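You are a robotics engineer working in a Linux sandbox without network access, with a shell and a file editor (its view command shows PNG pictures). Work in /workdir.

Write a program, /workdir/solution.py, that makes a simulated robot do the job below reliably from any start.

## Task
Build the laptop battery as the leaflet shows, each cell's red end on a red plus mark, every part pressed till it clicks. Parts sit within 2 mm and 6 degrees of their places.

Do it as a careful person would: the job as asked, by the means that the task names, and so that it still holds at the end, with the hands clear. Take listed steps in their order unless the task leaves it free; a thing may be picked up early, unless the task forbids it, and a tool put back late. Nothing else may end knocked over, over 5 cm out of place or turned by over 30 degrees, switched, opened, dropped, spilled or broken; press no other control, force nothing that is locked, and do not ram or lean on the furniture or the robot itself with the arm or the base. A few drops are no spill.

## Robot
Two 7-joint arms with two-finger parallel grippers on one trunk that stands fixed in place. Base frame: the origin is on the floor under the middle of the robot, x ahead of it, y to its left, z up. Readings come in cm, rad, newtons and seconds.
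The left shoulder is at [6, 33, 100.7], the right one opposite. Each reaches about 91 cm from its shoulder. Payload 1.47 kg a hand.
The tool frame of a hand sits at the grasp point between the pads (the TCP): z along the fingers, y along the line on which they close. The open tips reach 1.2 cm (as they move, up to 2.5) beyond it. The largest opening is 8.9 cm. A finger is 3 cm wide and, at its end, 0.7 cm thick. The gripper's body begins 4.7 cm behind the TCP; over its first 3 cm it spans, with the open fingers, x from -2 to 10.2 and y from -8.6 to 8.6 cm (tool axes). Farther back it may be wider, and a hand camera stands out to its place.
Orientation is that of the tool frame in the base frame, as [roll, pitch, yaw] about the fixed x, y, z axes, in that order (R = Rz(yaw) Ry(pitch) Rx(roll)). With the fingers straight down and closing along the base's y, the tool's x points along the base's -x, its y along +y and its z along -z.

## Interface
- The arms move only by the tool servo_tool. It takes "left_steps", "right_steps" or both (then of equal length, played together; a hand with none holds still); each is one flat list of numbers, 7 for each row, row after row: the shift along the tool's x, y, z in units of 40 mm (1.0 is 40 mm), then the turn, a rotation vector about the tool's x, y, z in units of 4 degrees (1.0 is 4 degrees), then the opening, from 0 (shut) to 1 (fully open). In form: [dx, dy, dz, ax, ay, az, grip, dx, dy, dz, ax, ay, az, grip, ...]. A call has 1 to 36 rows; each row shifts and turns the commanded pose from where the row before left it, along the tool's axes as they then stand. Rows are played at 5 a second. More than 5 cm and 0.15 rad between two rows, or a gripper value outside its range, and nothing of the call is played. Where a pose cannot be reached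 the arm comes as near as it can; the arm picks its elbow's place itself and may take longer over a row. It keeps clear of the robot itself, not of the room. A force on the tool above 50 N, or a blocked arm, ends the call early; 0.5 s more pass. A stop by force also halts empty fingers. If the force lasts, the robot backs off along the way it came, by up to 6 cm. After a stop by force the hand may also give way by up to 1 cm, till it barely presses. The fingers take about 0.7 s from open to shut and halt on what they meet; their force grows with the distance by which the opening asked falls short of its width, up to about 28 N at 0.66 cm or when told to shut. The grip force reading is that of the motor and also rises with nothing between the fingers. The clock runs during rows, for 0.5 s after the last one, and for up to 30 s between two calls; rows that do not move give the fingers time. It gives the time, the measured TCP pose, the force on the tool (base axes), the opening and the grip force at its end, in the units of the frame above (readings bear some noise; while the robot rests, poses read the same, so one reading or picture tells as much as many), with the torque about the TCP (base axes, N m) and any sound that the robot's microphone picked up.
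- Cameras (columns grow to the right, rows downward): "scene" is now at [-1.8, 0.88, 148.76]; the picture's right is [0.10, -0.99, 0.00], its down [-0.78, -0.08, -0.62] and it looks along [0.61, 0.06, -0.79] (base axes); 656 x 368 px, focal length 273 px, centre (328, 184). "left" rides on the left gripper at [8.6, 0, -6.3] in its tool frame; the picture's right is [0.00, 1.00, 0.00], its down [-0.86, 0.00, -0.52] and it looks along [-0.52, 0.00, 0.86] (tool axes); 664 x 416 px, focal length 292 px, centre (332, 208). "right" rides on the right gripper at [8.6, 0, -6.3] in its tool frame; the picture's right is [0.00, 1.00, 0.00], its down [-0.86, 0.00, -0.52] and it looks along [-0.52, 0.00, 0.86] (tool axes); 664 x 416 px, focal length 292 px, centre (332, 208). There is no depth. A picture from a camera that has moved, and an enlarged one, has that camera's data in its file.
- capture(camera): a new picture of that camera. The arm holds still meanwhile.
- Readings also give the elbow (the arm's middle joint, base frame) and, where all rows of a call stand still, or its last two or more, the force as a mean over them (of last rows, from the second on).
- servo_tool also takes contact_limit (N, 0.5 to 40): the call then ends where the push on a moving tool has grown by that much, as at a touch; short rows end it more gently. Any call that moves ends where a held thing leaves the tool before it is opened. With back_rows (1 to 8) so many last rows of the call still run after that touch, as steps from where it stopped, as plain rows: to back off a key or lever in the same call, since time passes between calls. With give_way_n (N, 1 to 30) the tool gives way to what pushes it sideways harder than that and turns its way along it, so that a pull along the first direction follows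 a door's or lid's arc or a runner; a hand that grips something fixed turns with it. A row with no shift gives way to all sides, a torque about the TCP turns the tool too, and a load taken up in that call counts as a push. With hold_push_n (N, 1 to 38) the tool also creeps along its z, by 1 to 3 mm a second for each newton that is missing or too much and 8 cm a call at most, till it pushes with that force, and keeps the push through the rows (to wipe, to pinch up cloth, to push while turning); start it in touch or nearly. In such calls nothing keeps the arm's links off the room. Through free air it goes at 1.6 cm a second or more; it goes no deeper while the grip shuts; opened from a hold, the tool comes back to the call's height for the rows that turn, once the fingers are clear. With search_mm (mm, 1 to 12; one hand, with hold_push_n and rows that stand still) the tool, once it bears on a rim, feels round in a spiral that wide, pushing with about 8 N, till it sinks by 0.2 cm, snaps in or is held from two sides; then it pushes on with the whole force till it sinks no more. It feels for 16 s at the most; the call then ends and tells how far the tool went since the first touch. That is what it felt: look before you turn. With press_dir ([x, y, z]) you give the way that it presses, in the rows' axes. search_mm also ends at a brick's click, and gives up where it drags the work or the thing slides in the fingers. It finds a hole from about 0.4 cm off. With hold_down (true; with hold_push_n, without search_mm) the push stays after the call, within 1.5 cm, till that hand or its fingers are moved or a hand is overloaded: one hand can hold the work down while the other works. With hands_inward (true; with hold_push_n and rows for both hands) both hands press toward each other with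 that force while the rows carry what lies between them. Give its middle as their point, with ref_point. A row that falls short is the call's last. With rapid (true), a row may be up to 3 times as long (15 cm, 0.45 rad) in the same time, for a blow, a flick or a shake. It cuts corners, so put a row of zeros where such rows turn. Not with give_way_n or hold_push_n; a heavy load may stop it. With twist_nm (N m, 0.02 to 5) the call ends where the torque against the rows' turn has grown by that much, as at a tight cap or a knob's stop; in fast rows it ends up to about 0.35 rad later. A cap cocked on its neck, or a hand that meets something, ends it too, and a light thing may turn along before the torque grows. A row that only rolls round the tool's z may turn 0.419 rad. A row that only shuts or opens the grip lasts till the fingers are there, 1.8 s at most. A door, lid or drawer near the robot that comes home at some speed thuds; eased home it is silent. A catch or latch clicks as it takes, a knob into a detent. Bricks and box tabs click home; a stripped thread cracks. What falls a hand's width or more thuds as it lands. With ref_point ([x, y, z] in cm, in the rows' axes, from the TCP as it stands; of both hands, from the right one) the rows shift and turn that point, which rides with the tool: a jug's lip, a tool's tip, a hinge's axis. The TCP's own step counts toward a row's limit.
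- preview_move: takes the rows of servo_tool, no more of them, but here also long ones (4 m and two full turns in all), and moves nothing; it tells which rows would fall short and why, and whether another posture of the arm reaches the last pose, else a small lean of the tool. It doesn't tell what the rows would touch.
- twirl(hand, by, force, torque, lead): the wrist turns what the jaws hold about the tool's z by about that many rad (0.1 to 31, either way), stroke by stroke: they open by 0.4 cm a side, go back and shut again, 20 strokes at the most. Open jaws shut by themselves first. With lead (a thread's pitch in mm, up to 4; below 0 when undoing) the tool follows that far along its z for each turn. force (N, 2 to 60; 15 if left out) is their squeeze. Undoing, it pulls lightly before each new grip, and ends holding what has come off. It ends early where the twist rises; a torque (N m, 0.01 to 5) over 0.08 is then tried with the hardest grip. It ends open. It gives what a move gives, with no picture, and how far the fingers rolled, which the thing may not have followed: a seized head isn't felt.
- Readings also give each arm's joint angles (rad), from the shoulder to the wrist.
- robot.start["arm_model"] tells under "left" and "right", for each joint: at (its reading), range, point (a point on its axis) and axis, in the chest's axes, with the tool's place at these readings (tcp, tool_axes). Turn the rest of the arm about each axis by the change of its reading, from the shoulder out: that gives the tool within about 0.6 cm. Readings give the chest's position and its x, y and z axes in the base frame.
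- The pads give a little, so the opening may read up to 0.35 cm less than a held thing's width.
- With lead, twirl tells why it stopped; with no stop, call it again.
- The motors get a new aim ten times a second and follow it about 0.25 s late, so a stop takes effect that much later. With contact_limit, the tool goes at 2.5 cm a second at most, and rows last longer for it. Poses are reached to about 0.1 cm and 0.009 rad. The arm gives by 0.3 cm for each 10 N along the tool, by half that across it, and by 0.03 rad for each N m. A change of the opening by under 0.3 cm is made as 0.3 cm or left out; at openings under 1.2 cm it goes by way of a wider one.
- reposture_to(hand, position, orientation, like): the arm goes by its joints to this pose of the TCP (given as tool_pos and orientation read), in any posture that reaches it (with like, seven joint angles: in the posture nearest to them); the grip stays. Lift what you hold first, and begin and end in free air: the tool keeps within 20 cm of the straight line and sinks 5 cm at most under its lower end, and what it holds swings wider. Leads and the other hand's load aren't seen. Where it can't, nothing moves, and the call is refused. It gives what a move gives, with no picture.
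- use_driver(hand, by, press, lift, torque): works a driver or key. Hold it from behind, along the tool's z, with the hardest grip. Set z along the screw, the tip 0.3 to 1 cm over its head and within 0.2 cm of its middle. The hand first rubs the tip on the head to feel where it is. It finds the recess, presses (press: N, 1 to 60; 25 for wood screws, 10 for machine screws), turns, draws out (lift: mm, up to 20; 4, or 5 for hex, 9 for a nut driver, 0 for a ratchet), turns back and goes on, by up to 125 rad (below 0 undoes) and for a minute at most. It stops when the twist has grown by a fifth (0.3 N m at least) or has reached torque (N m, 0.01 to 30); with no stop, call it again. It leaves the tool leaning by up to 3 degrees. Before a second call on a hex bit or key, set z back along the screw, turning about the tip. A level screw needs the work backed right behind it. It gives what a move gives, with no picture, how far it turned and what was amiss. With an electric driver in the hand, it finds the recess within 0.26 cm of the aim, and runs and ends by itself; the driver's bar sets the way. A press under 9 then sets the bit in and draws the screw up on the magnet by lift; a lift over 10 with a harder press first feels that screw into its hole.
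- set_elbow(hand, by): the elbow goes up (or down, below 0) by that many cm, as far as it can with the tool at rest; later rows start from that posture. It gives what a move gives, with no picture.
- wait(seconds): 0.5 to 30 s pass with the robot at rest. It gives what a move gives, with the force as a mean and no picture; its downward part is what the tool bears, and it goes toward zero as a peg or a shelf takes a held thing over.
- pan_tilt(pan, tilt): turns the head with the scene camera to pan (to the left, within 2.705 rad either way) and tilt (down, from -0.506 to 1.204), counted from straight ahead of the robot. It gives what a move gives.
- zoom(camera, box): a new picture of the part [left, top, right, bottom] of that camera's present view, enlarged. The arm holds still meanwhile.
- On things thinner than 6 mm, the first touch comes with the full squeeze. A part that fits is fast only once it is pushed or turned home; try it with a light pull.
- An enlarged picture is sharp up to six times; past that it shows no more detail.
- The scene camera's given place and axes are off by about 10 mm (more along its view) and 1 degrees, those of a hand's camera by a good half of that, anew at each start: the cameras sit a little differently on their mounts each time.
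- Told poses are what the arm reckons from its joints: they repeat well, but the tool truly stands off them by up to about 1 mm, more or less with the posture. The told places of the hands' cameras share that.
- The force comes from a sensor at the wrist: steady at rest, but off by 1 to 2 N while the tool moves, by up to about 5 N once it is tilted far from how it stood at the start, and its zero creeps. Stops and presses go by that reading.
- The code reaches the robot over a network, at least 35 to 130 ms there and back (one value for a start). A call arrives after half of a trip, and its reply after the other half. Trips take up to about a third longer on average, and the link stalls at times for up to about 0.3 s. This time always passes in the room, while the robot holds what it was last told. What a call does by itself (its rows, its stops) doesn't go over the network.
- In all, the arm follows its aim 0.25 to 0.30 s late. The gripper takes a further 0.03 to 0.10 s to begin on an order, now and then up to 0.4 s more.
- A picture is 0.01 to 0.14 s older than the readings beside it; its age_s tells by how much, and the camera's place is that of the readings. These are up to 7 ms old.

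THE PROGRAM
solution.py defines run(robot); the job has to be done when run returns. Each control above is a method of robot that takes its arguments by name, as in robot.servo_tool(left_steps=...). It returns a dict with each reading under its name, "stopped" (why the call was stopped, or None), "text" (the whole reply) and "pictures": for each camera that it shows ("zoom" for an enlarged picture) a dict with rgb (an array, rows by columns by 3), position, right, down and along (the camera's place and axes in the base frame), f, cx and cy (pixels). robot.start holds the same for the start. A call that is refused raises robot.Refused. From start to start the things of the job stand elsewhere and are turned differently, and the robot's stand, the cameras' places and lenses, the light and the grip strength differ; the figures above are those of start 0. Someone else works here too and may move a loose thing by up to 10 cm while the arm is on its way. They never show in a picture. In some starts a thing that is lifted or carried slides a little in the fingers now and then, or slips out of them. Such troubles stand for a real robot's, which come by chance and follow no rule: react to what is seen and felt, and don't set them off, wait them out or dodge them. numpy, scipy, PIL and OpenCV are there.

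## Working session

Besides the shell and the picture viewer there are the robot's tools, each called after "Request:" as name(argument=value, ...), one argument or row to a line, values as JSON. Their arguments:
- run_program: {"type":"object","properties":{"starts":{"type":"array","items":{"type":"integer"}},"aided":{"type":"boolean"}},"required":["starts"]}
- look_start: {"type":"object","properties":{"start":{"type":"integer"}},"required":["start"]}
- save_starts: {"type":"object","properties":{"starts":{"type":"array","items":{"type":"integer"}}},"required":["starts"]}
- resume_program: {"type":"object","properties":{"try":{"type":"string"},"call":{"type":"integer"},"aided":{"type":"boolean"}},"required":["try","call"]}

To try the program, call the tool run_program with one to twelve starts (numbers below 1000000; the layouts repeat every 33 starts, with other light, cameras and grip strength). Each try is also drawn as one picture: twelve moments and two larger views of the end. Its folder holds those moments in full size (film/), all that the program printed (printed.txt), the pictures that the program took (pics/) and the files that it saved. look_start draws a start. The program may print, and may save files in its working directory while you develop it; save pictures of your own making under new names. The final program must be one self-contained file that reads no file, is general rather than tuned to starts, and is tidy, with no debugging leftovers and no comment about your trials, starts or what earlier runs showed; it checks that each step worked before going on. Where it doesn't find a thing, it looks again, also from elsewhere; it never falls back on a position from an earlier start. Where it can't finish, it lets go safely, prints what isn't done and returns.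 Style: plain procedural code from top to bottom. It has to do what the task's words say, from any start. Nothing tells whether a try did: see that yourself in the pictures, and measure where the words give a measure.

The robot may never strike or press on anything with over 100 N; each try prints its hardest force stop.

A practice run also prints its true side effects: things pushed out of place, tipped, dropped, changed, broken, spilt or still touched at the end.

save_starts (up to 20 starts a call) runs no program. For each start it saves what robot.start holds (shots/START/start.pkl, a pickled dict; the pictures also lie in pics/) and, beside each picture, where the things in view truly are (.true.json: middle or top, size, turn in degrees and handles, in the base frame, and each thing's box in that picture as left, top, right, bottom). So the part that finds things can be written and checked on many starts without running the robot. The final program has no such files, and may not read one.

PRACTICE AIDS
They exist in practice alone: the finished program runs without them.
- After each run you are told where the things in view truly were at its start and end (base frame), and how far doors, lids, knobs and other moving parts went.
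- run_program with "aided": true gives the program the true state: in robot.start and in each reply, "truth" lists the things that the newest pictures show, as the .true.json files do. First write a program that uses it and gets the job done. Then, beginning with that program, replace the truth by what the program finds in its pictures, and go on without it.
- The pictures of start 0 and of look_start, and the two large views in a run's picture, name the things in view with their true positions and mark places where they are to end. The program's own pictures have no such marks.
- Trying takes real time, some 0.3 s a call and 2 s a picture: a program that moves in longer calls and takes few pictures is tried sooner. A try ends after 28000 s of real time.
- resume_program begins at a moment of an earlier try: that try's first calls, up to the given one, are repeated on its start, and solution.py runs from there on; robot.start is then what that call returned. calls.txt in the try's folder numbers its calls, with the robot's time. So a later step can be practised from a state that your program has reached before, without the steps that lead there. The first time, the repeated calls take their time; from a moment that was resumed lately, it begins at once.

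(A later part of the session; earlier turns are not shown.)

Request:
run_program(
  starts=[9,13,14,15,16,17,18,19],
  aided=true,
)

```text
start 9: the program ran to its end; ended at 972 s after 760 calls; force stops 0; side effects: none; picture: runs/021_start9/film.png
truly, at the start (base frame, cm): control board middle [42.0, 14.0, 75.9], turned -90.0 degrees; yellow contact block middle [47.5, -7.1, 75.6], turned -86.0 degrees; battery cell middle [40.5, 23.9, 75.7], turned -167.0 degrees; battery cell middle [58.3, -16.7, 75.7], turned 104.0 degrees; battery cell middle [62.3, 39.8, 75.7], turned -168.0 degrees; battery cell middle [63.0, -8.7, 75.7], turned -28.0 degrees; battery cell middle [38.1, 33.9, 75.7], turned 21.0 degrees; battery cell middle [42.8, -14.6, 75.7], turned -54.0 degrees; battery lid middle [62.0, 9.2, 75.9], turned 88.0 degrees; grey battery foot middle [43.0, 44.8, 75.3], turned 70.0 degrees; grey battery foot middle [37.1, 0.9, 75.3], turned -68.0 degrees; battery work board middle [49.5, 12.0, 74.7], turned -90.0 degrees; battery shell middle [51.5, 12.0, 75.6], turned -90.0 degrees
truly, at the end (base frame, cm): yellow contact block middle [51.6, 1.5, 75.9], turned -91.0 degrees; battery lid middle [51.6, 12.0, 77.1], turned -90.0 degrees; grey battery foot middle [51.6, 20.6, 77.8], turned 90.0 degrees; grey battery foot middle [51.6, 3.4, 77.8], turned -90.0 degrees; battery work board middle [49.5, 12.0, 74.7], turned -90.0 degrees; battery shell middle [51.6, 12.0, 75.6], turned -90.0 degrees
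icked [[-0.0, -1.0, 5.0], [0.0, -1.0, 6.0], [-0.0, -1.0, 6.0]]
[ 764]  check v69 True [-0.04, -0.03, 0.15] [0.0, 0.1, -0.2] sh 0.67 ERR [0.06, -0.03, 0.05] yaw -0 tilt 13/0
[ 764] == step 8 lid call 611
[ 778] examine left lid [62.0, 9.2, 75.3] v73 ERR [-0.02, -0.02, -0.18] yaw -0 tilt 0/4 sh 0.83
[ 778]  plan left w2.0 gap0.6 lean4 roll4 tip[0.0, 0.0, 0.76]
[ 795]  pick ok sh 0.76 shift [-0.02, 0.04, 0.0] open 2.05 None
[ 800]  held v74 [0.1, -0.08, -0.06] [0.0, 0.1, -0.0] sh 0.98/0.99 ERR [-0.03, -0.01, 0.13] yaw 0 tilt 1/0 off [-0.1, -0.06, 0.0]
[ 805]   feel True over seat [-0.03, 0.03, 0.27] [0.1, -0.2, -0.5]
[ 808]  insert in
[ 814]   feel True over seat [0.03, 0.02, 0.13] [-0.1, 0.2, 0.8]
[ 824]   press clicked [[-4.0, 1.0, 22.0], [-3.0, 2.0, 23.0], [-4.0, 2.0, 23.0]]
[ 838]  check v76 True [-0.03, 0.03, 0.14] [0.6, -0.2, -0.0] sh 0.87 ERR [-0.12, 0.01, 0.13] yaw -0 tilt 0/1
[ 838] == step 9 foot call 661
[ 852] examine left foot [43.0, 44.8, 75.2] v81 ERR [-0.03, 0.01, -0.08] yaw -1 tilt 0/0 sh 0.92
[ 852]  plan left w1.6 gap0.6 lean0 roll0 tip[0.0, -0.0, -0.12]
[ 866]  pick ok sh 0.87 shift [-0.04, 0.0, 0.0] open 1.55 None
[ 869]  held v82 [-0.01, 0.15, 0.08] [0.0, -0.2, 0.0] sh 0.92/0.92 ERR [-0.08, -0.04, -0.08] yaw -0 tilt 1/0 off [-0.16, 0.04, -0.04]
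[ 874]   feel True over seat [0.01, 0.03, -0.0] [-0.1, 0.2, 0.4]
[ 877]  insert in
[ 883]   feel True over seat [0.0, -0.01, 0.07] [0.0, 0.1, 0.5]
[ 890]   press clicked [[-4.0, 2.0, 16.0], [-5.0, 1.0, 18.0], [-4.0, 1.0, 18.0]]
[ 902]  check v84 True [-0.04, -0.02, 0.04] [0.3, 0.0, -0.6] sh 0.89 ERR [-0.15, 0.02, 0.07] yaw -1 tilt 0/0
[ 902] == step 10 foot call 710
[ 917] examine left foot [37.0, 0.9, 75.2] v89 ERR [-0.06, -0.02, -0.11] yaw 0 tilt 0/0 sh 0.85
[ 917]  plan left w1.6 gap0.6 lean0 roll0 tip[0.0, -0.0, -0.12]
[ 931]  pick ok sh 0.86 shift [-0.01, 0.01, 0.0] open 1.55 None
[ 933]  held v90 [0.01, -0.14, 0.08] [-0.0, -0.4, -0.0] sh 0.85/0.85 ERR [-0.08, -0.03, -0.18] yaw -0 tilt 0/1 off [-0.13, -0.04, 0.02]
[ 939]   feel True over seat [0.03, 0.03, -0.01] [-0.1, 0.0, 0.9]
[ 941]  insert in
[ 947]   feel True over seat [0.01, 0.01, 0.09] [0.0, 0.0, 0.5]
[ 955]   press clicked [[-4.0, 2.0, 15.0], [-3.0, 2.0, 16.0], [-4.0, 2.0, 18.0]]
[ 968]  check v92 True [0.05, 0.0, 0.08] [0.3, -0.0, 0.2] sh 0.88 ERR [-0.15, -0.07, 0.12] yaw 0 tilt 0/0
The battery is built.
real 1412 s, cpu 61 {'reposture_to': [107.0, 344.0], 'servo_tool': [545.0, 910.0], 'capture': [17.0, 16.0], 'zoom': [91.0, 80.0]}

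start 13: the program ran to its end; ended at 911 s after 682 calls; force stops 0; side effects: none; picture: runs/021_start13/film.png
truly, at the start (base frame, cm): control board middle [57.0, 9.0, 75.9], turned -90.0 degrees; yellow contact block middle [47.6, -6.8, 75.5], turned 151.0 degrees; battery cell middle [49.3, 18.6, 75.7], turned 113.0 degrees; battery cell middle [60.5, -21.6, 75.7], turned -77.0 degrees; battery cell middle [68.6, 29.0, 75.7], turned -63.0 degrees; battery cell middle [79.4, -15.2, 75.7], turned 29.0 degrees; battery cell middle [57.6, 31.1, 75.7], turned -84.0 degrees; battery cell middle [75.1, -22.5, 75.7], turned 124.0 degrees; battery lid middle [76.7, 7.0, 75.9], turned -90.0 degrees; grey battery foot middle [71.5, 21.4, 75.3], turned 151.0 degrees; grey battery foot middle [50.4, -12.0, 75.3], turned 79.0 degrees; battery work board middle [64.5, 7.0, 74.7], turned -90.0 degrees; battery shell middle [66.5, 7.0, 75.6], turned -90.0 degrees
truly, at the end (base frame, cm): yellow contact block middle [66.6, -3.5, 75.9], turned -90.0 degrees; battery lid middle [66.6, 7.0, 77.1], turned -90.0 degrees; grey battery foot middle [66.6, -1.6, 77.8], turned 90.0 degrees; grey battery foot middle [66.6, 15.6, 77.8], turned 90.0 degrees
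eck v61 True [-0.04, -0.01, 0.15] [0.0, 0.2, 0.2] sh 0.68 ERR [-0.01, -0.08, 0.08] yaw 0 tilt 3/0
[ 687] == step 8 lid call 514
[ 702] examine left lid [76.7, 7.3, 75.4] v65 ERR [0.01, 0.26, -0.04] yaw 0 tilt 0/1 sh 0.87
[ 702]  plan left w2.0 gap0.6 lean8 roll-4 tip[-1.82, 0.0, 1.22]
[ 716]  pick ok sh 0.94 shift [-0.03, -0.07, 0.01] open 2.02 None
[ 718]  held v66 [-0.06, -0.17, -0.01] [-4.8, 0.1, -0.1] sh 0.85/0.99 ERR [0.07, 0.14, 0.04] yaw 0 tilt 5/5 off [-0.07, 0.11, 0.02]
[ 724]   feel True over seat [-0.02, -0.07, 0.72] [0.3, -0.7, -0.1]
[ 731]   EASE to -0.01  [[-2.0, 1.0, 6.0], [-1.0, 1.0, 8.0], [-1.0, 0.0, 8.0]]
[ 734]  insert in
[ 740]   feel True over seat [0.03, 0.04, 0.15] [0.6, -0.5, 0.9]
[ 752]   press clicked [[-4.0, 2.0, 20.0], [-3.0, 1.0, 20.0], [-5.0, 2.0, 22.0]]
[ 766]  check v68 True [-0.0, 0.06, -0.0] [1.3, 0.0, 0.0] sh 0.82 ERR [-0.05, 0.18, -0.06] yaw 0 tilt 0/1
[ 766] == step 9 foot call 576
[ 782] examine right foot [50.4, -12.0, 75.3] v73 ERR [-0.01, 0.0, 0.02] yaw -1 tilt 0/0 sh 0.92
[ 782]  plan left w1.6 gap0.6 lean0 roll0 tip[0.0, 0.0, -0.12]
[ 800]  pick ok sh 0.95 shift [0.1, 0.25, 0.0] open 1.55 None
[ 802]  held v74 [0.1, 0.09, 0.11] [0.0, -0.6, 0.0] sh 0.90/0.93 ERR [-0.01, 0.27, -0.09] yaw 0 tilt 1/0 off [-0.09, 0.14, 0.02]
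[ 808]   feel True over seat [0.0, 0.08, 0.28] [0.1, 2.1, -0.1]
[ 810]  insert in
[ 816]   feel True over seat [0.07, -0.03, 0.09] [0.1, -0.1, 0.8]
[ 826]   press clicked [[-2.0, 1.0, 16.0], [-3.0, 2.0, 18.0], [-3.0, 1.0, 18.0]]
[ 838]  check v76 True [-0.02, 0.05, -0.12] [0.6, -0.0, 0.0] sh 0.84 ERR [-0.07, 0.2, -0.12] yaw 0 tilt 0/1
[ 838] == step 10 foot call 629
[ 853] examine left foot [71.5, 21.6, 75.2] v81 ERR [0.0, 0.22, -0.08] yaw -0 tilt 0/0 sh 0.87
[ 853]  plan left w1.6 gap0.3 lean0 roll0 tip[0.0, -0.0, -0.1]
[ 867]  pick ok sh 0.89 shift [0.02, -0.02, 0.0] open 1.55 None
[ 869]  held v82 [-0.04, -0.13, 0.05] [-0.0, -0.2, -0.0] sh 0.99/0.99 ERR [-0.02, 0.12, -0.15] yaw 0 tilt 0/0 off [-0.12, 0.04, 0.03]
[ 875]   feel True over seat [0.03, -0.05, -0.01] [-0.2, 0.1, 0.8]
[ 878]  insert in
[ 884]   feel True over seat [0.03, -0.01, 0.12] [0.2, -0.2, 0.8]
[ 894]   press clicked [[-2.0, 1.0, 15.0], [-2.0, 2.0, 16.0], [-3.0, 2.0, 16.0]]
[ 907]  check v84 True [0.04, 0.07, -0.13] [0.8, -0.3, 0.2] sh 0.79 ERR [-0.02, 0.14, -0.13] yaw 0 tilt 0/1
The battery is built.
real 1307 s, cpu 54 {'reposture_to': [103.0, 341.0], 'servo_tool': [479.0, 819.0], 'capture': [16.0, 18.0], 'zoom': [84.0, 75.0]}

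start 14: the program ran to its end; ended at 876 s after 636 calls; force stops 0; side effects: none; picture: runs/021_start14/film.png
truly, at the start (base frame, cm): control board middle [42.0, 9.0, 75.9], turned -90.0 degrees; yellow contact block middle [35.2, -13.9, 75.6], turned 106.0 degrees; battery cell middle [65.0, 32.3, 75.7], turned -147.0 degrees; battery cell middle [53.4, -22.1, 75.7], turned 41.0 degrees; battery cell middle [35.0, 16.5, 75.7], turned 9.0 degrees; battery cell middle [64.1, -16.0, 75.7], turned -151.0 degrees; battery cell middle [45.9, 39.8, 75.7], turned -105.0 degrees; battery cell middle [38.6, -18.1, 75.7], turned 13.0 degrees; battery lid middle [61.7, 7.0, 75.9], turned -90.0 degrees; grey battery foot middle [38.1, 26.5, 75.3], turned -166.0 degrees; grey battery foot middle [35.6, -6.4, 75.3], turned 150.0 degrees; battery shell middle [51.5, 7.0, 75.6], turned -90.0 degrees; battery work board middle [49.5, 7.0, 74.7], turned -90.0 degrees; battery leaflet middle [83.0, 10.5, 87.3], turned -84.0 degrees
truly, at the end (base frame, cm): yellow contact block middle [51.6, -3.5, 75.9], turned -90.0 degrees; battery lid middle [51.6, 7.0, 77.1], turned -90.0 degrees; grey battery foot middle [51.6, 15.6, 77.8], turned -90.0 degrees; grey battery foot middle [51.6, -1.6, 77.8], turned 91.0 degrees; battery work board middle [49.5, 7.0, 74.7], turned -90.0 degrees; battery shell middle [51.6, 7.0, 75.6], turned -90.0 degrees
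plan left w2.0 gap0.6 lean1 roll-1 tip[0.0, 0.0, 0.91]
[ 646]  pick ok sh 0.91 shift [0.01, 0.02, 0.01] open 2.0 None
[ 649]  held v65 [0.04, 0.03, 0.12] [-0.2, -0.3, -0.1] sh 0.93/0.98 ERR [0.08, -0.12, 0.01] yaw 0 tilt 1/0 off [0.05, -0.13, 0.0]
[ 655]   feel True over seat [0.04, -0.03, 0.2] [-0.1, 0.6, 0.9]
[ 657]  insert in
[ 663]   feel True over seat [0.02, -0.0, 0.14] [0.4, 0.1, 0.3]
[ 672]   press clicked [[-4.0, 2.0, 20.0], [-4.0, 3.0, 21.0], [-4.0, 3.0, 21.0]]
[ 686]  check v67 True [0.02, 0.06, 0.01] [1.3, -0.1, -0.0] sh 0.84 ERR [0.0, -0.11, -0.0] yaw 0 tilt 0/1
[ 686] == step 9 foot call 495
[ 701] examine left foot [38.2, 26.4, 75.2] v72 ERR [0.06, -0.09, -0.07] yaw -0 tilt 0/0 sh 0.91
[ 701]  plan left w1.6 gap0.6 lean0 roll0 tip[-0.0, -0.0, -0.12]
[ 716]  pick ok sh 0.92 shift [0.01, 0.01, 0.0] open 1.57 None
[ 719]  held v73 [-0.09, -0.03, 0.11] [0.0, 0.1, 0.0] sh 0.82/0.84 ERR [0.09, -0.18, -0.15] yaw 0 tilt 2/0 off [0.03, -0.04, -0.01]
[ 725]   feel True over seat [0.02, -0.02, -0.07] [0.2, 0.2, 0.7]
[ 727]  insert in
[ 734]   feel True over seat [0.01, -0.04, 0.09] [0.1, 0.2, 0.2]
[ 742]   press clicked [[-4.0, 2.0, 16.0], [-3.0, 2.0, 17.0], [-4.0, 2.0, 18.0]]
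[ 753]  check v75 True [0.02, 0.02, -0.04] [0.3, 0.1, 0.4] sh 0.87 ERR [-0.03, -0.11, -0.0] yaw -1 tilt 0/0
[ 753] == step 10 foot call 544
[ 770] examine right foot [35.6, -6.4, 75.3] v80 ERR [0.04, 0.04, -0.04] yaw -1 tilt 0/0 sh 0.90
[ 770]  plan right w1.6 gap0.6 lean0 roll0 tip[0.0, -0.0, -0.12]
[ 785]  pick FAILED sh 0.91 shift [-0.0, -0.03, 0.0] open 2.81 None
[ 791] examine right foot [35.6, -6.4, 75.3] v82 FAILED sh 0.78
[ 808] SURVEY False fo 
[ 820] examine left foot [38.1, 0.4, 75.2] v90 ERR [0.06, -0.12, -0.1] yaw 0 tilt 0/0 sh 0.92
[ 820]  plan left w1.6 gap0.6 lean0 roll0 tip[0.0, 0.0, -0.12]
[ 834]  pick ok sh 0.90 shift [-0.0, -0.01, 0.0] open 1.51 None
[ 836]  held v91 [0.04, -0.0, 0.14] [-0.0, -0.6, -0.0] sh 0.97/0.97 ERR [0.06, -0.13, -0.02] yaw 0 tilt 0/1 off [-0.0, -0.12, -0.0]
[ 842]   feel True over seat [0.04, -0.02, 0.03] [0.1, 0.0, 0.5]
[ 844]  insert in
[ 850]   feel True over seat [0.04, -0.0, 0.09] [0.1, 0.1, 0.6]
[ 859]   press clicked [[-3.0, 2.0, 15.0], [-3.0, 2.0, 17.0], [-4.0, 3.0, 18.0]]
[ 873]  check v93 True [0.02, 0.02, -0.01] [0.0, -0.1, 0.4] sh 0.89 ERR [-0.02, -0.11, 0.03] yaw -1 tilt 0/0
The battery is built.
real 1178 s, cpu 59 {'reposture_to': [114.0, 349.0], 'servo_tool': [413.0, 675.0], 'capture': [22.0, 19.0], 'zoom': [87.0, 74.0]}

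start 15: the program ran to its end; ended at 888 s after 637 calls; force stops 0; side effects: none; picture: runs/021_start15/film.png
truly, at the start (base frame, cm): control board middle [42.0, -6.0, 75.9], turned -90.0 degrees; yellow contact block middle [65.3, -32.0, 75.6], turned 26.0 degrees; battery cell middle [35.9, 8.5, 75.7], turned -99.0 degrees; battery cell middle [35.5, -9.8, 75.7], turned -66.0 degrees; battery cell middle [46.6, 21.2, 75.7], turned 109.0 degrees; battery cell middle [37.4, -23.4, 75.7], turned 139.0 degrees; battery cell middle [58.4, 14.0, 75.7], turned 85.0 degrees; battery cell middle [43.3, -37.2, 75.7], turned -116.0 degrees; battery lid middle [61.7, -8.0, 75.9], turned -90.0 degrees; grey battery foot middle [56.7, 23.4, 75.3], turned 51.0 degrees; grey battery foot middle [62.3, -22.4, 75.3], turned -95.0 degrees; battery shell middle [51.5, -8.0, 75.6], turned -90.0 degrees; battery work board middle [49.5, -8.0, 74.7], turned -90.0 degrees; battery leaflet middle [77.7, -1.8, 87.3], turned -90.0 degrees; purple cloth middle [72.5, 46.1, 75.4], its own corners [[60.7, 51.1, 75.2], [63.0, 40.2, 74.1], [77.6, 36.2, 74.1], [81.4, 57.1, 74.1]], 34% lying open
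truly, at the end (base frame, cm): yellow contact block middle [51.6, -18.4, 75.9], turned -91.0 degrees; battery lid middle [51.6, -7.9, 77.2], turned -90.0 degrees; grey battery foot middle [51.6, 0.7, 77.9], turned 90.0 degrees; grey battery foot middle [51.6, -16.5, 77.9], turned -90.0 degrees; battery work board middle [49.5, -8.0, 74.7], turned -90.0 degrees; battery shell middle [51.6, -7.9, 75.6], turned -90.0 degrees; purple cloth middle [72.5, 46.1, 75.4], its own corners [[60.7, 51.1, 75.2], [63.0, 40.2, 74.1], [77.6, 36.2, 74.1], [81.4, 57.1, 74.1]], 34% lying open
1 True [0.02, -0.0, 0.18] [-0.0, -0.1, -0.3] sh 0.71 ERR [-0.02, 0.04, 0.02] yaw -0 tilt 28/0
[ 668] == step 8 lid call 479
[ 682] examine right lid [61.8, -8.0, 75.5] v65 ERR [0.11, -0.03, 0.07] yaw 0 tilt 0/2 sh 0.92
[ 682]  plan right w2.0 gap0.6 lean2 roll2 tip[-0.0, 0.0, 0.76]
[ 695]  pick ok sh 0.90 shift [-0.01, -0.03, 0.01] open 2.01 None
[ 697]  held v66 [-0.01, 0.11, 0.01] [0.0, 0.1, 0.1] sh 0.97/0.98 ERR [0.07, -0.04, 0.1] yaw 0 tilt 2/0 off [0.07, -0.01, -0.01]
[ 703]   feel True over seat [0.03, -0.01, 0.32] [0.6, 0.0, 2.2]
[ 706]  insert in
[ 712]   feel True over seat [0.03, 0.05, 0.15] [0.4, -0.3, 1.1]
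[ 712]   press clicked [[0.0, 0.0, 0.0], [0.0, -0.0, 1.0], [0.0, -0.0, 1.0]]
[ 724]  check v68 True [0.01, 0.03, 0.22] [0.1, 0.0, 0.2] sh 0.83 ERR [0.1, -0.06, 0.1] yaw 0 tilt 0/0
[ 724] == step 9 foot call 516
[ 740] examine left foot [56.6, 23.5, 75.2] v73 ERR [-0.08, 0.09, -0.15] yaw -0 tilt 0/0 sh 0.89
[ 740]  plan left w1.6 gap0.6 lean0 roll0 tip[-0.0, -0.0, -0.12]
[ 755]  pick ok sh 0.91 shift [0.05, 0.05, 0.0] open 1.56 None
[ 758]  held v74 [0.03, 0.06, 0.06] [0.0, -0.3, 0.0] sh 0.94/0.95 ERR [-0.01, 0.09, -0.2] yaw -0 tilt 1/0 off [-0.06, 0.06, -0.05]
[ 763]   feel True over seat [0.07, 0.0, 0.07] [-0.2, 0.3, 1.3]
[ 766]  insert in
[ 772]   feel True over seat [0.02, 0.0, 0.22] [-0.2, 0.2, 0.9]
[ 780]   press clicked [[-3.0, 2.0, 14.0], [-2.0, 2.0, 16.0], [-2.0, 2.0, 16.0]]
[ 791]  check v76 True [0.02, 0.07, 0.05] [1.8, -0.0, -0.2] sh 0.88 ERR [-0.08, 0.05, -0.11] yaw -0 tilt 0/2
[ 791] == step 10 foot call 566
[ 800] examine right foot [29.4, -43.0, 74.5] v78 FAILED sh 0.88
[ 817] SURVEY False fo 
[ 832] examine right foot [62.4, -22.4, 75.4] v86 ERR [0.07, -0.03, 0.07] yaw 0 tilt 0/0 sh 0.92
[ 832]  plan right w1.6 gap0.6 lean0 roll0 tip[-0.0, -0.0, -0.12]
[ 846]  pick ok sh 0.95 shift [0.0, -0.02, 0.0] open 1.52 None
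[ 848]  held v87 [-0.07, -0.07, 0.01] [0.0, -0.2, 0.0] sh 0.96/0.96 ERR [0.05, -0.13, -0.06] yaw -0 tilt 0/0 off [0.07, -0.08, 0.03]
[ 854]   feel True over seat [0.02, 0.0, 0.18] [0.2, -0.3, 1.2]
[ 856]  insert in
[ 862]   feel True over seat [0.05, -0.0, 0.17] [0.3, -0.2, 1.6]
[ 870]   press clicked [[-3.0, -1.0, 16.0], [-3.0, -2.0, 18.0], [-4.0, -2.0, 18.0]]
[ 884]  check v89 True [-0.08, 0.03, 0.13] [0.5, 0.1, -0.1] sh 0.87 ERR [-0.0, -0.07, 0.06] yaw -0 tilt 0/1
The battery is built.
real 1188 s, cpu 59 {'reposture_to': [107.0, 352.0], 'servo_tool': [425.0, 677.0], 'capture': [21.0, 20.0], 'zoom': [84.0, 80.0]}

start 16: the program ran to its end; ended at 1017 s after 690 calls; force stops 0; side effects: none; picture: runs/021_start16/film.png
truly, at the start (base frame, cm): control board middle [57.0, 4.0, 75.9], turned -90.0 degrees; yellow contact block middle [63.4, -26.0, 75.6], turned 136.0 degrees; battery cell middle [74.4, 34.7, 75.7], turned 165.0 degrees; battery cell middle [79.1, -20.5, 75.7], turned 36.0 degrees; battery cell middle [54.0, 22.9, 75.7], turned -32.0 degrees; battery cell middle [72.1, -26.8, 75.7], turned 26.0 degrees; battery cell middle [64.1, 22.6, 75.7], turned 38.0 degrees; battery cell middle [50.5, -0.4, 75.7], turned -53.0 degrees; battery lid middle [76.7, 2.0, 75.9], turned -90.0 degrees; grey battery foot middle [55.0, 14.5, 75.3], turned -7.0 degrees; grey battery foot middle [77.8, -26.8, 75.3], turned 86.0 degrees; battery work board middle [64.5, 2.0, 74.7], turned -90.0 degrees; battery shell middle [66.5, 2.0, 75.6], turned -90.0 degrees
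truly, at the end (base frame, cm): yellow contact block middle [66.6, -8.5, 75.9], turned -90.0 degrees; battery lid middle [66.6, 2.0, 77.1], turned -90.0 degrees; grey battery foot middle [66.6, 10.6, 77.8], turned -90.0 degrees; grey battery foot middle [66.6, -6.6, 77.8], turned 90.0 degrees
 75.7] v74 FAILED sh 0.86
[ 785] SURVEY False li fo fo 
[ 799] examine left lid [76.8, 2.1, 75.1] v81 ERR [0.11, 0.12, -0.3] yaw 0 tilt 0/1 sh 0.87
[ 799]  plan left w2.0 gap0.6 lean10 roll-7 tip[-3.69, 0.0, 0.99]
[ 814]  pick ok sh 0.96 shift [-0.02, -0.0, 0.01] open 2.05 None
[ 816]  held v82 [-0.17, -0.03, -0.01] [-6.8, 0.1, -0.3] sh 0.67/0.98 ERR [0.13, 0.17, -0.21] yaw -0 tilt 7/7 off [0.15, 0.07, 0.05]
[ 822]   feel True over seat [0.06, 0.06, 0.69] [0.0, -0.1, 0.4]
[ 826]   EASE to 0.46  [[-1.0, 1.0, 6.0], [-1.0, 1.0, 8.0], [-2.0, 1.0, 9.0]]
[ 830]   feel True over seat [-0.04, 0.1, 0.26] [0.1, 0.6, 0.2]
[ 833]  insert in
[ 840]   feel True over seat [0.04, -0.02, 0.14] [0.0, 0.0, 0.8]
[ 853]   press clicked [[-2.0, 1.0, 19.0], [-4.0, 2.0, 22.0], [-4.0, 2.0, 22.0]]
[ 866]  check v84 True [0.02, 0.04, 0.1] [0.4, -0.0, 0.0] sh 0.87 ERR [0.04, 0.07, -0.19] yaw 0 tilt 0/0
[ 866] == step 9 foot call 586
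[ 882] examine left foot [55.1, 14.6, 74.9] v89 ERR [0.07, 0.09, -0.36] yaw -1 tilt 0/0 sh 0.84
[ 882]  plan left w1.6 gap0.6 lean0 roll-0 tip[-0.0, 0.0, 0.03]
[ 898]  pick ok sh 0.88 shift [-0.02, -0.01, 0.0] open 1.52 None
[ 901]  held v90 [-0.14, 0.13, 0.23] [-0.0, -0.3, -0.0] sh 0.89/0.89 ERR [0.12, 0.04, -0.31] yaw 0 tilt 1/0 off [0.13, 0.05, 0.02]
[ 907]   feel True over seat [0.07, 0.0, 0.06] [-0.1, 0.0, 0.9]
[ 910]  insert in
[ 916]   feel True over seat [0.03, -0.03, 0.09] [0.1, 0.1, 0.9]
[ 926]   press clicked [[-3.0, 2.0, 16.0], [-4.0, 2.0, 17.0], [-5.0, 2.0, 18.0]]
[ 939]  check v92 True [0.04, 0.04, -0.01] [0.1, -0.0, 0.2] sh 0.91 ERR [0.03, 0.06, -0.25] yaw 0 tilt 0/0
[ 939] == step 10 foot call 637
[ 956] examine right foot [77.8, -26.8, 75.3] v97 ERR [-0.01, 0.04, -0.03] yaw 0 tilt 0/0 sh 0.92
[ 956]  plan right w1.6 gap0.6 lean6 roll6 tip[-0.0, -0.0, -0.11]
[ 972]  pick ok sh 0.89 shift [-0.02, -0.01, 0.0] open 1.61 None
[ 975]  held v98 [-0.04, 0.11, 0.08] [0.0, -0.1, 0.0] sh 0.81/0.82 ERR [-0.05, -0.02, -0.1] yaw 0 tilt 7/0 off [-0.1, -0.0, -0.01]
[ 981]   feel True over seat [0.01, -0.03, 0.15] [-0.3, -0.5, 0.4]
[ 984]  insert in
[ 990]   feel True over seat [-0.01, 0.01, 0.04] [0.1, -0.2, 0.6]
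[1000]   press clicked [[-3.0, -2.0, 16.0], [-4.0, -2.0, 17.0], [-3.0, -2.0, 17.0]]
[1013]  check v100 True [0.02, 0.06, -0.08] [0.5, 0.0, -0.3] sh 0.87 ERR [-0.09, -0.01, -0.06] yaw -0 tilt 0/1
The battery is built.
real 1316 s, cpu 68 {'reposture_to': [122.0, 398.0], 'servo_tool': [452.0, 739.0], 'capture': [24.0, 25.0], 'zoom': [92.0, 85.0]}

start 17: the program ran to its end; ended at 832 s after 611 calls; force stops 0; side effects: none; picture: runs/021_start17/film.png
truly, at the start (base frame, cm): control board middle [47.0, 9.0, 75.9], turned -90.0 degrees; yellow contact block middle [69.1, -12.4, 75.6], turned -89.0 degrees; battery cell middle [62.7, 39.7, 75.7], turned -28.0 degrees; battery cell middle [60.6, -21.4, 75.7], turned 79.0 degrees; battery cell middle [68.3, 24.9, 75.7], turned 170.0 degrees; battery cell middle [69.8, -18.4, 75.7], turned 126.0 degrees; battery cell middle [39.4, 20.3, 75.7], turned -101.0 degrees; battery cell middle [41.0, -16.9, 75.7], turned -117.0 degrees; battery lid middle [66.7, 7.0, 75.9], turned -90.0 degrees; grey battery foot middle [65.2, 32.7, 75.3], turned -44.0 degrees; grey battery foot middle [37.4, -8.0, 75.1], turned -9.0 degrees; battery work board middle [54.5, 7.0, 74.7], turned -90.0 degrees; battery shell middle [56.5, 7.0, 75.6], turned -90.0 degrees
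truly, at the end (base frame, cm): yellow contact block middle [56.6, -3.4, 75.9], turned -90.0 degrees; battery lid middle [56.6, 7.1, 77.1], turned -90.0 degrees; grey battery foot middle [56.6, 15.7, 77.8], turned -90.0 degrees; grey battery foot middle [56.6, -1.5, 77.8], turned -90.0 degrees; battery work board middle [54.5, 7.0, 74.7], turned -90.0 degrees; battery shell middle [56.6, 7.1, 75.6], turned -90.0 degrees
-0.01, 0.19] [0.0, 0.2, -0.1] sh 0.70 ERR [0.08, -0.01, 0.14] yaw -0 tilt 19/0
[ 600] == step 8 lid call 438
[ 607] examine left lid [66.7, 7.0, 75.5] v62 FAILED sh 0.92
[ 625] SURVEY False fo li fo 
[ 637] examine right lid [66.4, -1.4, 75.5] v69 ERR [0.11, 0.02, 0.03] yaw 0 tilt 0/1 sh 0.86
[ 637]  plan right w2.0 gap0.6 lean1 roll-1 tip[-0.0, -0.0, 0.76]
[ 654]  pick ok sh 0.93 shift [-0.01, 0.02, 0.01] open 1.99 None
[ 656]  held v70 [0.04, 0.06, 0.07] [-0.2, -0.8, 0.0] sh 0.96/0.99 ERR [0.04, -0.05, 0.07] yaw 0 tilt 1/1 off [0.07, -0.07, 0.06]
[ 661]   feel True over seat [0.07, 0.01, 0.29] [0.0, -0.1, 0.2]
[ 664]  insert in
[ 670]   feel True over seat [0.04, 0.01, 0.14] [0.1, 0.0, 0.5]
[ 681]   press clicked [[-2.0, -1.0, 20.0], [-3.0, -2.0, 21.0], [-2.0, -2.0, 22.0]]
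[ 693]  check v72 True [-0.05, 0.04, 0.09] [1.1, 0.1, 0.1] sh 0.86 ERR [0.02, 0.03, 0.09] yaw 0 tilt 0/1
[ 693] == step 9 foot call 509
[ 708] examine left foot [65.2, 32.7, 75.2] v77 ERR [-0.05, 0.04, -0.06] yaw 0 tilt 0/0 sh 0.91
[ 708]  plan left w1.6 gap0.6 lean0 roll0 tip[0.0, -0.0, -0.12]
[ 723]  pick ok sh 0.92 shift [0.02, -0.0, 0.0] open 1.56 None
[ 725]  held v78 [0.02, -0.07, 0.05] [0.0, 0.1, 0.0] sh 0.93/0.94 ERR [-0.03, 0.09, -0.2] yaw -0 tilt 0/0 off [-0.07, -0.03, 0.0]
[ 731]   feel True over seat [0.0, 0.0, -0.04] [-0.2, -0.4, 1.0]
[ 733]  insert in
[ 739]   feel True over seat [0.03, 0.01, 0.1] [-0.4, -0.4, 0.5]
[ 747]   press clicked [[-3.0, 1.0, 15.0], [-2.0, 1.0, 16.0], [-3.0, 1.0, 18.0]]
[ 760]  check v80 True [0.02, 0.03, -0.07] [0.6, -0.1, 0.1] sh 0.85 ERR [-0.13, -0.01, -0.02] yaw 0 tilt 0/1
[ 760] == step 10 foot call 559
[ 776] examine right foot [37.4, -8.0, 75.0] v85 ERR [0.15, -0.05, -0.06] yaw 0 tilt 27/27 sh 0.94
[ 776]  plan right w1.6 gap0.6 lean27 roll-3 tip[0.5, 0.0, -0.12]
[ 791]  pick ok sh 0.90 shift [0.03, -0.0, 0.15] open 1.56 None
[ 794]  held v86 [0.06, 0.05, -0.03] [0.0, -0.5, 0.0] sh 0.99/0.99 ERR [0.05, -0.16, 0.02] yaw 0 tilt 1/0 off [0.05, -0.04, 0.02]
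[ 799]   feel True over seat [0.03, -0.04, 0.18] [-0.1, -0.5, 0.1]
[ 802]  insert in
[ 808]   feel True over seat [-0.03, 0.01, 0.09] [0.2, -0.1, -0.2]
[ 816]   press clicked [[-3.0, -2.0, 14.0], [-4.0, -3.0, 17.0], [-5.0, -3.0, 18.0]]
[ 828]  check v88 True [-0.07, 0.05, -0.03] [0.3, -0.0, 0.3] sh 0.90 ERR [0.04, -0.04, 0.02] yaw 0 tilt 0/0
The battery is built.
real 1131 s, cpu 61 {'reposture_to': [109.0, 333.0], 'servo_tool': [398.0, 644.0], 'capture': [21.0, 18.0], 'zoom': [83.0, 73.0]}

start 18: the program ran to its end; ended at 1070 s after 750 calls; force stops 0; side effects: none; picture: runs/021_start18/film.png
truly, at the start (base frame, cm): control board middle [42.0, 4.0, 75.9], turned -90.0 degrees; yellow contact block middle [34.1, -7.1, 75.6], turned -33.0 degrees; battery cell middle [39.2, 28.7, 75.7], turned 117.0 degrees; battery cell middle [40.2, -25.7, 75.7], turned -17.0 degrees; battery cell middle [59.6, 22.2, 75.7], turned -28.0 degrees; battery cell middle [65.1, -17.9, 75.7], turned 110.0 degrees; battery cell middle [50.5, 27.1, 75.7], turned 41.0 degrees; battery cell middle [36.4, 1.0, 75.7], turned 179.0 degrees; battery lid middle [61.7, 2.0, 75.9], turned -90.0 degrees; grey battery foot middle [56.6, 33.3, 75.3], turned 30.0 degrees; grey battery foot middle [44.5, -10.4, 75.3], turned 1.0 degrees; battery shell middle [51.5, 2.0, 75.6], turned -90.0 degrees; battery work board middle [49.5, 2.0, 74.7], turned -90.0 degrees; purple cloth middle [72.5, 56.0, 75.4], its own corners [[60.8, 61.1, 75.2], [63.0, 50.1, 74.1], [77.6, 46.2, 74.1], [81.4, 67.1, 74.1]], 34% lying open; battery leaflet middle [81.8, -4.7, 87.3], turned -90.0 degrees
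truly, at the end (base frame, cm): yellow contact block middle [51.5, -8.5, 75.9], turned -89.0 degrees; battery lid middle [51.5, 2.0, 77.1], turned -90.0 degrees; grey battery foot middle [51.5, -6.6, 77.8], turned 90.0 degrees; grey battery foot middle [51.5, 10.6, 77.8], turned 90.0 degrees; battery work board middle [49.5, 2.0, 74.7], turned -90.0 degrees; battery shell middle [51.5, 2.0, 75.6], turned -90.0 degrees
ress clicked [[-0.0, -0.0, 7.0], [0.0, 0.0, 6.0], [-0.0, 0.0, 6.0]]
[ 854]  check v86 True [-0.03, -0.04, 0.15] [-0.0, 0.5, 0.3] sh 0.69 ERR [-0.03, 0.02, 0.07] yaw 0 tilt 5/1
[ 854] == step 8 lid call 598
[ 867] examine left lid [61.6, 2.1, 75.4] v90 ERR [-0.05, 0.09, -0.04] yaw -0 tilt 0/1 sh 0.84
[ 867]  plan left w2.0 gap0.6 lean1 roll1 tip[-0.0, -0.0, 0.76]
[ 881]  pick ok sh 0.92 shift [0.01, -0.0, 0.01] open 1.99 None
[ 883]  held v91 [-0.03, -0.01, 0.04] [0.0, -0.1, -0.1] sh 0.98/0.98 ERR [0.01, 0.04, 0.01] yaw -0 tilt 1/0 off [-0.08, 0.06, -0.03]
[ 889]   feel True over seat [0.03, -0.01, 0.17] [0.4, 0.2, 0.5]
[ 892]  insert in
[ 898]   feel True over seat [0.0, -0.01, 0.12] [0.7, 0.4, 0.3]
[ 909]   press clicked [[-3.0, 3.0, 20.0], [-3.0, 2.0, 22.0], [-3.0, 2.0, 22.0]]
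[ 923]  check v93 True [0.04, 0.03, 0.1] [0.6, 0.1, -0.0] sh 0.87 ERR [-0.15, 0.08, 0.07] yaw -0 tilt 0/1
[ 923] == step 9 foot call 648
[ 939] examine right foot [44.5, -10.4, 75.3] v98 ERR [-0.0, 0.0, -0.02] yaw -0 tilt 0/0 sh 0.91
[ 939]  plan right w1.6 gap0.6 lean0 roll0 tip[0.0, 0.0, -0.12]
[ 954]  pick ok sh 0.92 shift [0.01, 0.02, 0.0] open 1.57 None
[ 957]  held v99 [-0.05, 0.06, 0.0] [0.0, -0.4, 0.0] sh 0.99/0.99 ERR [-0.08, -0.04, -0.08] yaw -0 tilt 0/1 off [-0.06, -0.05, 0.01]
[ 963]   feel True over seat [0.0, 0.03, 0.01] [0.2, -0.3, 0.8]
[ 966]  insert in
[ 972]   feel True over seat [0.04, -0.01, 0.09] [0.3, 0.0, 0.8]
[ 981]   press clicked [[-2.0, -2.0, 14.0], [-3.0, -3.0, 16.0], [-2.0, -2.0, 17.0]]
[ 995]  check v101 True [-0.05, 0.07, -0.06] [0.3, 0.1, 0.0] sh 0.90 ERR [-0.04, -0.05, -0.04] yaw 0 tilt 0/0
[ 995] == step 10 foot call 699
[1011] examine left foot [56.6, 33.4, 75.3] v106 ERR [-0.04, 0.11, -0.03] yaw -1 tilt 0/0 sh 0.92
[1011]  plan left w1.6 gap0.6 lean0 roll0 tip[0.0, 0.0, -0.12]
[1027]  pick ok sh 0.94 shift [0.02, 0.0, 0.0] open 1.57 None
[1030]  held v107 [0.16, -0.03, 0.02] [0.0, -0.3, 0.0] sh 0.95/0.96 ERR [-0.06, 0.18, -0.06] yaw -0 tilt 1/1 off [0.03, 0.17, 0.02]
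[1036]   feel True over seat [0.06, 0.04, 0.11] [0.6, 1.1, 0.7]
[1039]  insert in
[1045]   feel True over seat [0.03, -0.01, 0.09] [0.7, 0.6, 0.5]
[1054]   press clicked [[-1.0, 1.0, 13.0], [-2.0, 2.0, 14.0], [-3.0, 3.0, 16.0]]
[1066]  check v109 True [0.04, 0.01, 0.0] [0.3, -0.1, -0.1] sh 0.90 ERR [-0.07, 0.07, 0.02] yaw -0 tilt 0/0
The battery is built.
real 1382 s, cpu 81 {'reposture_to': [133.0, 407.0], 'servo_tool': [492.0, 774.0], 'capture': [32.0, 31.0], 'zoom': [93.0, 88.0]}

start 19: the program ran to its end; ended at 907 s after 606 calls; force stops 0; side effects: none; picture: runs/021_start19/film.png
truly, at the start (base frame, cm): control board middle [52.0, 9.0, 75.9], turned -90.0 degrees; yellow contact block middle [43.2, -5.6, 75.6], turned 59.0 degrees; battery cell middle [56.8, 39.6, 75.7], turned -115.0 degrees; battery cell middle [66.9, -20.6, 75.7], turned 63.0 degrees; battery cell middle [71.5, 29.4, 75.7], turned 166.0 degrees; battery cell middle [73.1, -12.8, 75.7], turned 148.0 degrees; battery cell middle [51.8, 25.7, 75.7], turned -57.0 degrees; battery cell middle [60.1, -19.3, 75.7], turned 65.0 degrees; battery lid middle [71.7, 7.0, 75.9], turned -90.0 degrees; grey battery foot middle [58.6, 21.7, 75.3], turned -162.0 degrees; grey battery foot middle [51.7, -16.6, 75.3], turned -19.0 degrees; battery work board middle [59.5, 7.0, 74.7], turned -90.0 degrees; battery shell middle [61.5, 7.0, 75.6], turned -90.0 degrees
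truly, at the end (base frame, cm): yellow contact block middle [61.6, -3.4, 75.9], turned -90.0 degrees; battery lid middle [61.6, 7.1, 77.1], turned -90.0 degrees; grey battery foot middle [61.6, 15.7, 77.8], turned -90.0 degrees; grey battery foot middle [61.6, -1.5, 77.8], turned -90.0 degrees; battery work board middle [59.5, 7.0, 74.7], turned -90.0 degrees; battery shell middle [61.6, 7.1, 75.6], turned -90.0 degrees
e [-0.03, -0.05, 0.2] [0.0, 0.1, 0.0] sh 0.73 ERR [-0.08, -0.02, 0.07] yaw 0 tilt 11/0
[ 673] == step 8 lid call 443
[ 690] examine left lid [71.7, 7.0, 75.3] v64 ERR [-0.04, 0.01, -0.11] yaw 0 tilt 0/1 sh 0.88
[ 690]  plan left w2.0 gap0.6 lean1 roll-1 tip[-0.0, 0.0, 0.91]
[ 704]  pick ok sh 0.94 shift [-0.0, -0.01, 0.01] open 2.0 None
[ 707]  held v65 [0.07, -0.09, -0.03] [-0.3, -0.5, -0.2] sh 0.92/0.96 ERR [-0.06, -0.09, -0.15] yaw 0 tilt 1/1 off [-0.06, -0.13, -0.05]
[ 712]   feel True over seat [0.08, 0.01, 0.64] [0.0, -0.9, 0.8]
[ 719]   EASE to 0.12  [[0.0, 1.0, 7.0], [-0.0, 1.0, 7.0], [-1.0, 1.0, 10.0]]
[ 722]  insert in
[ 728]   feel True over seat [0.02, -0.01, 0.14] [0.4, -1.1, 0.5]
[ 742]   press clicked [[-4.0, 2.0, 21.0], [-3.0, 1.0, 22.0], [-4.0, 2.0, 24.0]]
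[ 756]  check v67 True [0.0, 0.06, 0.07] [1.0, -0.0, -0.0] sh 0.85 ERR [-0.11, -0.01, -0.05] yaw 0 tilt 0/1
[ 756] == step 9 foot call 503
[ 772] examine left foot [58.5, 21.7, 75.1] v72 ERR [-0.07, -0.01, -0.2] yaw 0 tilt 0/0 sh 0.91
[ 772]  plan left w1.6 gap0.3 lean0 roll0 tip[-0.0, 0.0, -0.1]
[ 788]  pick ok sh 0.88 shift [-0.02, 0.04, 0.0] open 1.57 None
[ 791]  held v73 [-0.04, 0.07, 0.02] [0.0, 0.1, 0.0] sh 0.96/0.98 ERR [-0.06, -0.14, -0.36] yaw -0 tilt 0/0 off [-0.07, -0.03, -0.02]
[ 798]   feel True over seat [0.09, -0.01, -0.13] [-0.2, -1.3, 0.2]
[ 800]  insert in
[ 807]   feel True over seat [0.02, -0.03, 0.12] [-0.1, -1.1, 1.2]
[ 817]   press clicked [[-4.0, 1.0, 15.0], [-3.0, 1.0, 16.0], [-6.0, 2.0, 19.0]]
[ 829]  check v75 True [-0.0, 0.04, -0.02] [0.3, 0.1, 0.0] sh 0.85 ERR [-0.14, -0.01, -0.09] yaw 0 tilt 0/0
[ 829] == step 10 foot call 553
[ 846] examine right foot [51.7, -16.5, 75.3] v80 ERR [0.0, 0.07, 0.0] yaw -0 tilt 0/0 sh 0.94
[ 846]  plan right w1.6 gap0.6 lean0 roll0 tip[-0.0, 0.0, -0.12]
[ 861]  pick ok sh 0.92 shift [-0.01, -0.02, 0.0] open 1.57 None
[ 864]  held v81 [-0.06, 0.02, 0.06] [-0.0, -0.5, -0.0] sh 0.95/0.96 ERR [-0.01, 0.02, -0.06] yaw 0 tilt 0/0 off [0.02, 0.03, 0.02]
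[ 870]   feel True over seat [0.05, 0.04, 0.13] [0.1, 0.0, 0.7]
[ 873]  insert in
[ 880]   feel True over seat [0.0, 0.05, 0.09] [0.0, -0.1, 0.8]
[ 890]   press clicked [[-3.0, -2.0, 16.0], [-4.0, -2.0, 18.0], [-5.0, -2.0, 18.0]]
[ 903]  check v83 True [-0.07, 0.04, 0.1] [0.3, 0.0, -0.1] sh 0.90 ERR [-0.09, 0.01, 0.07] yaw -0 tilt 0/0
The battery is built.
real 1195 s, cpu 56 {'reposture_to': [102.0, 343.0], 'servo_tool': [405.0, 698.0], 'capture': [16.0, 16.0], 'zoom': [83.0, 80.0]}
```

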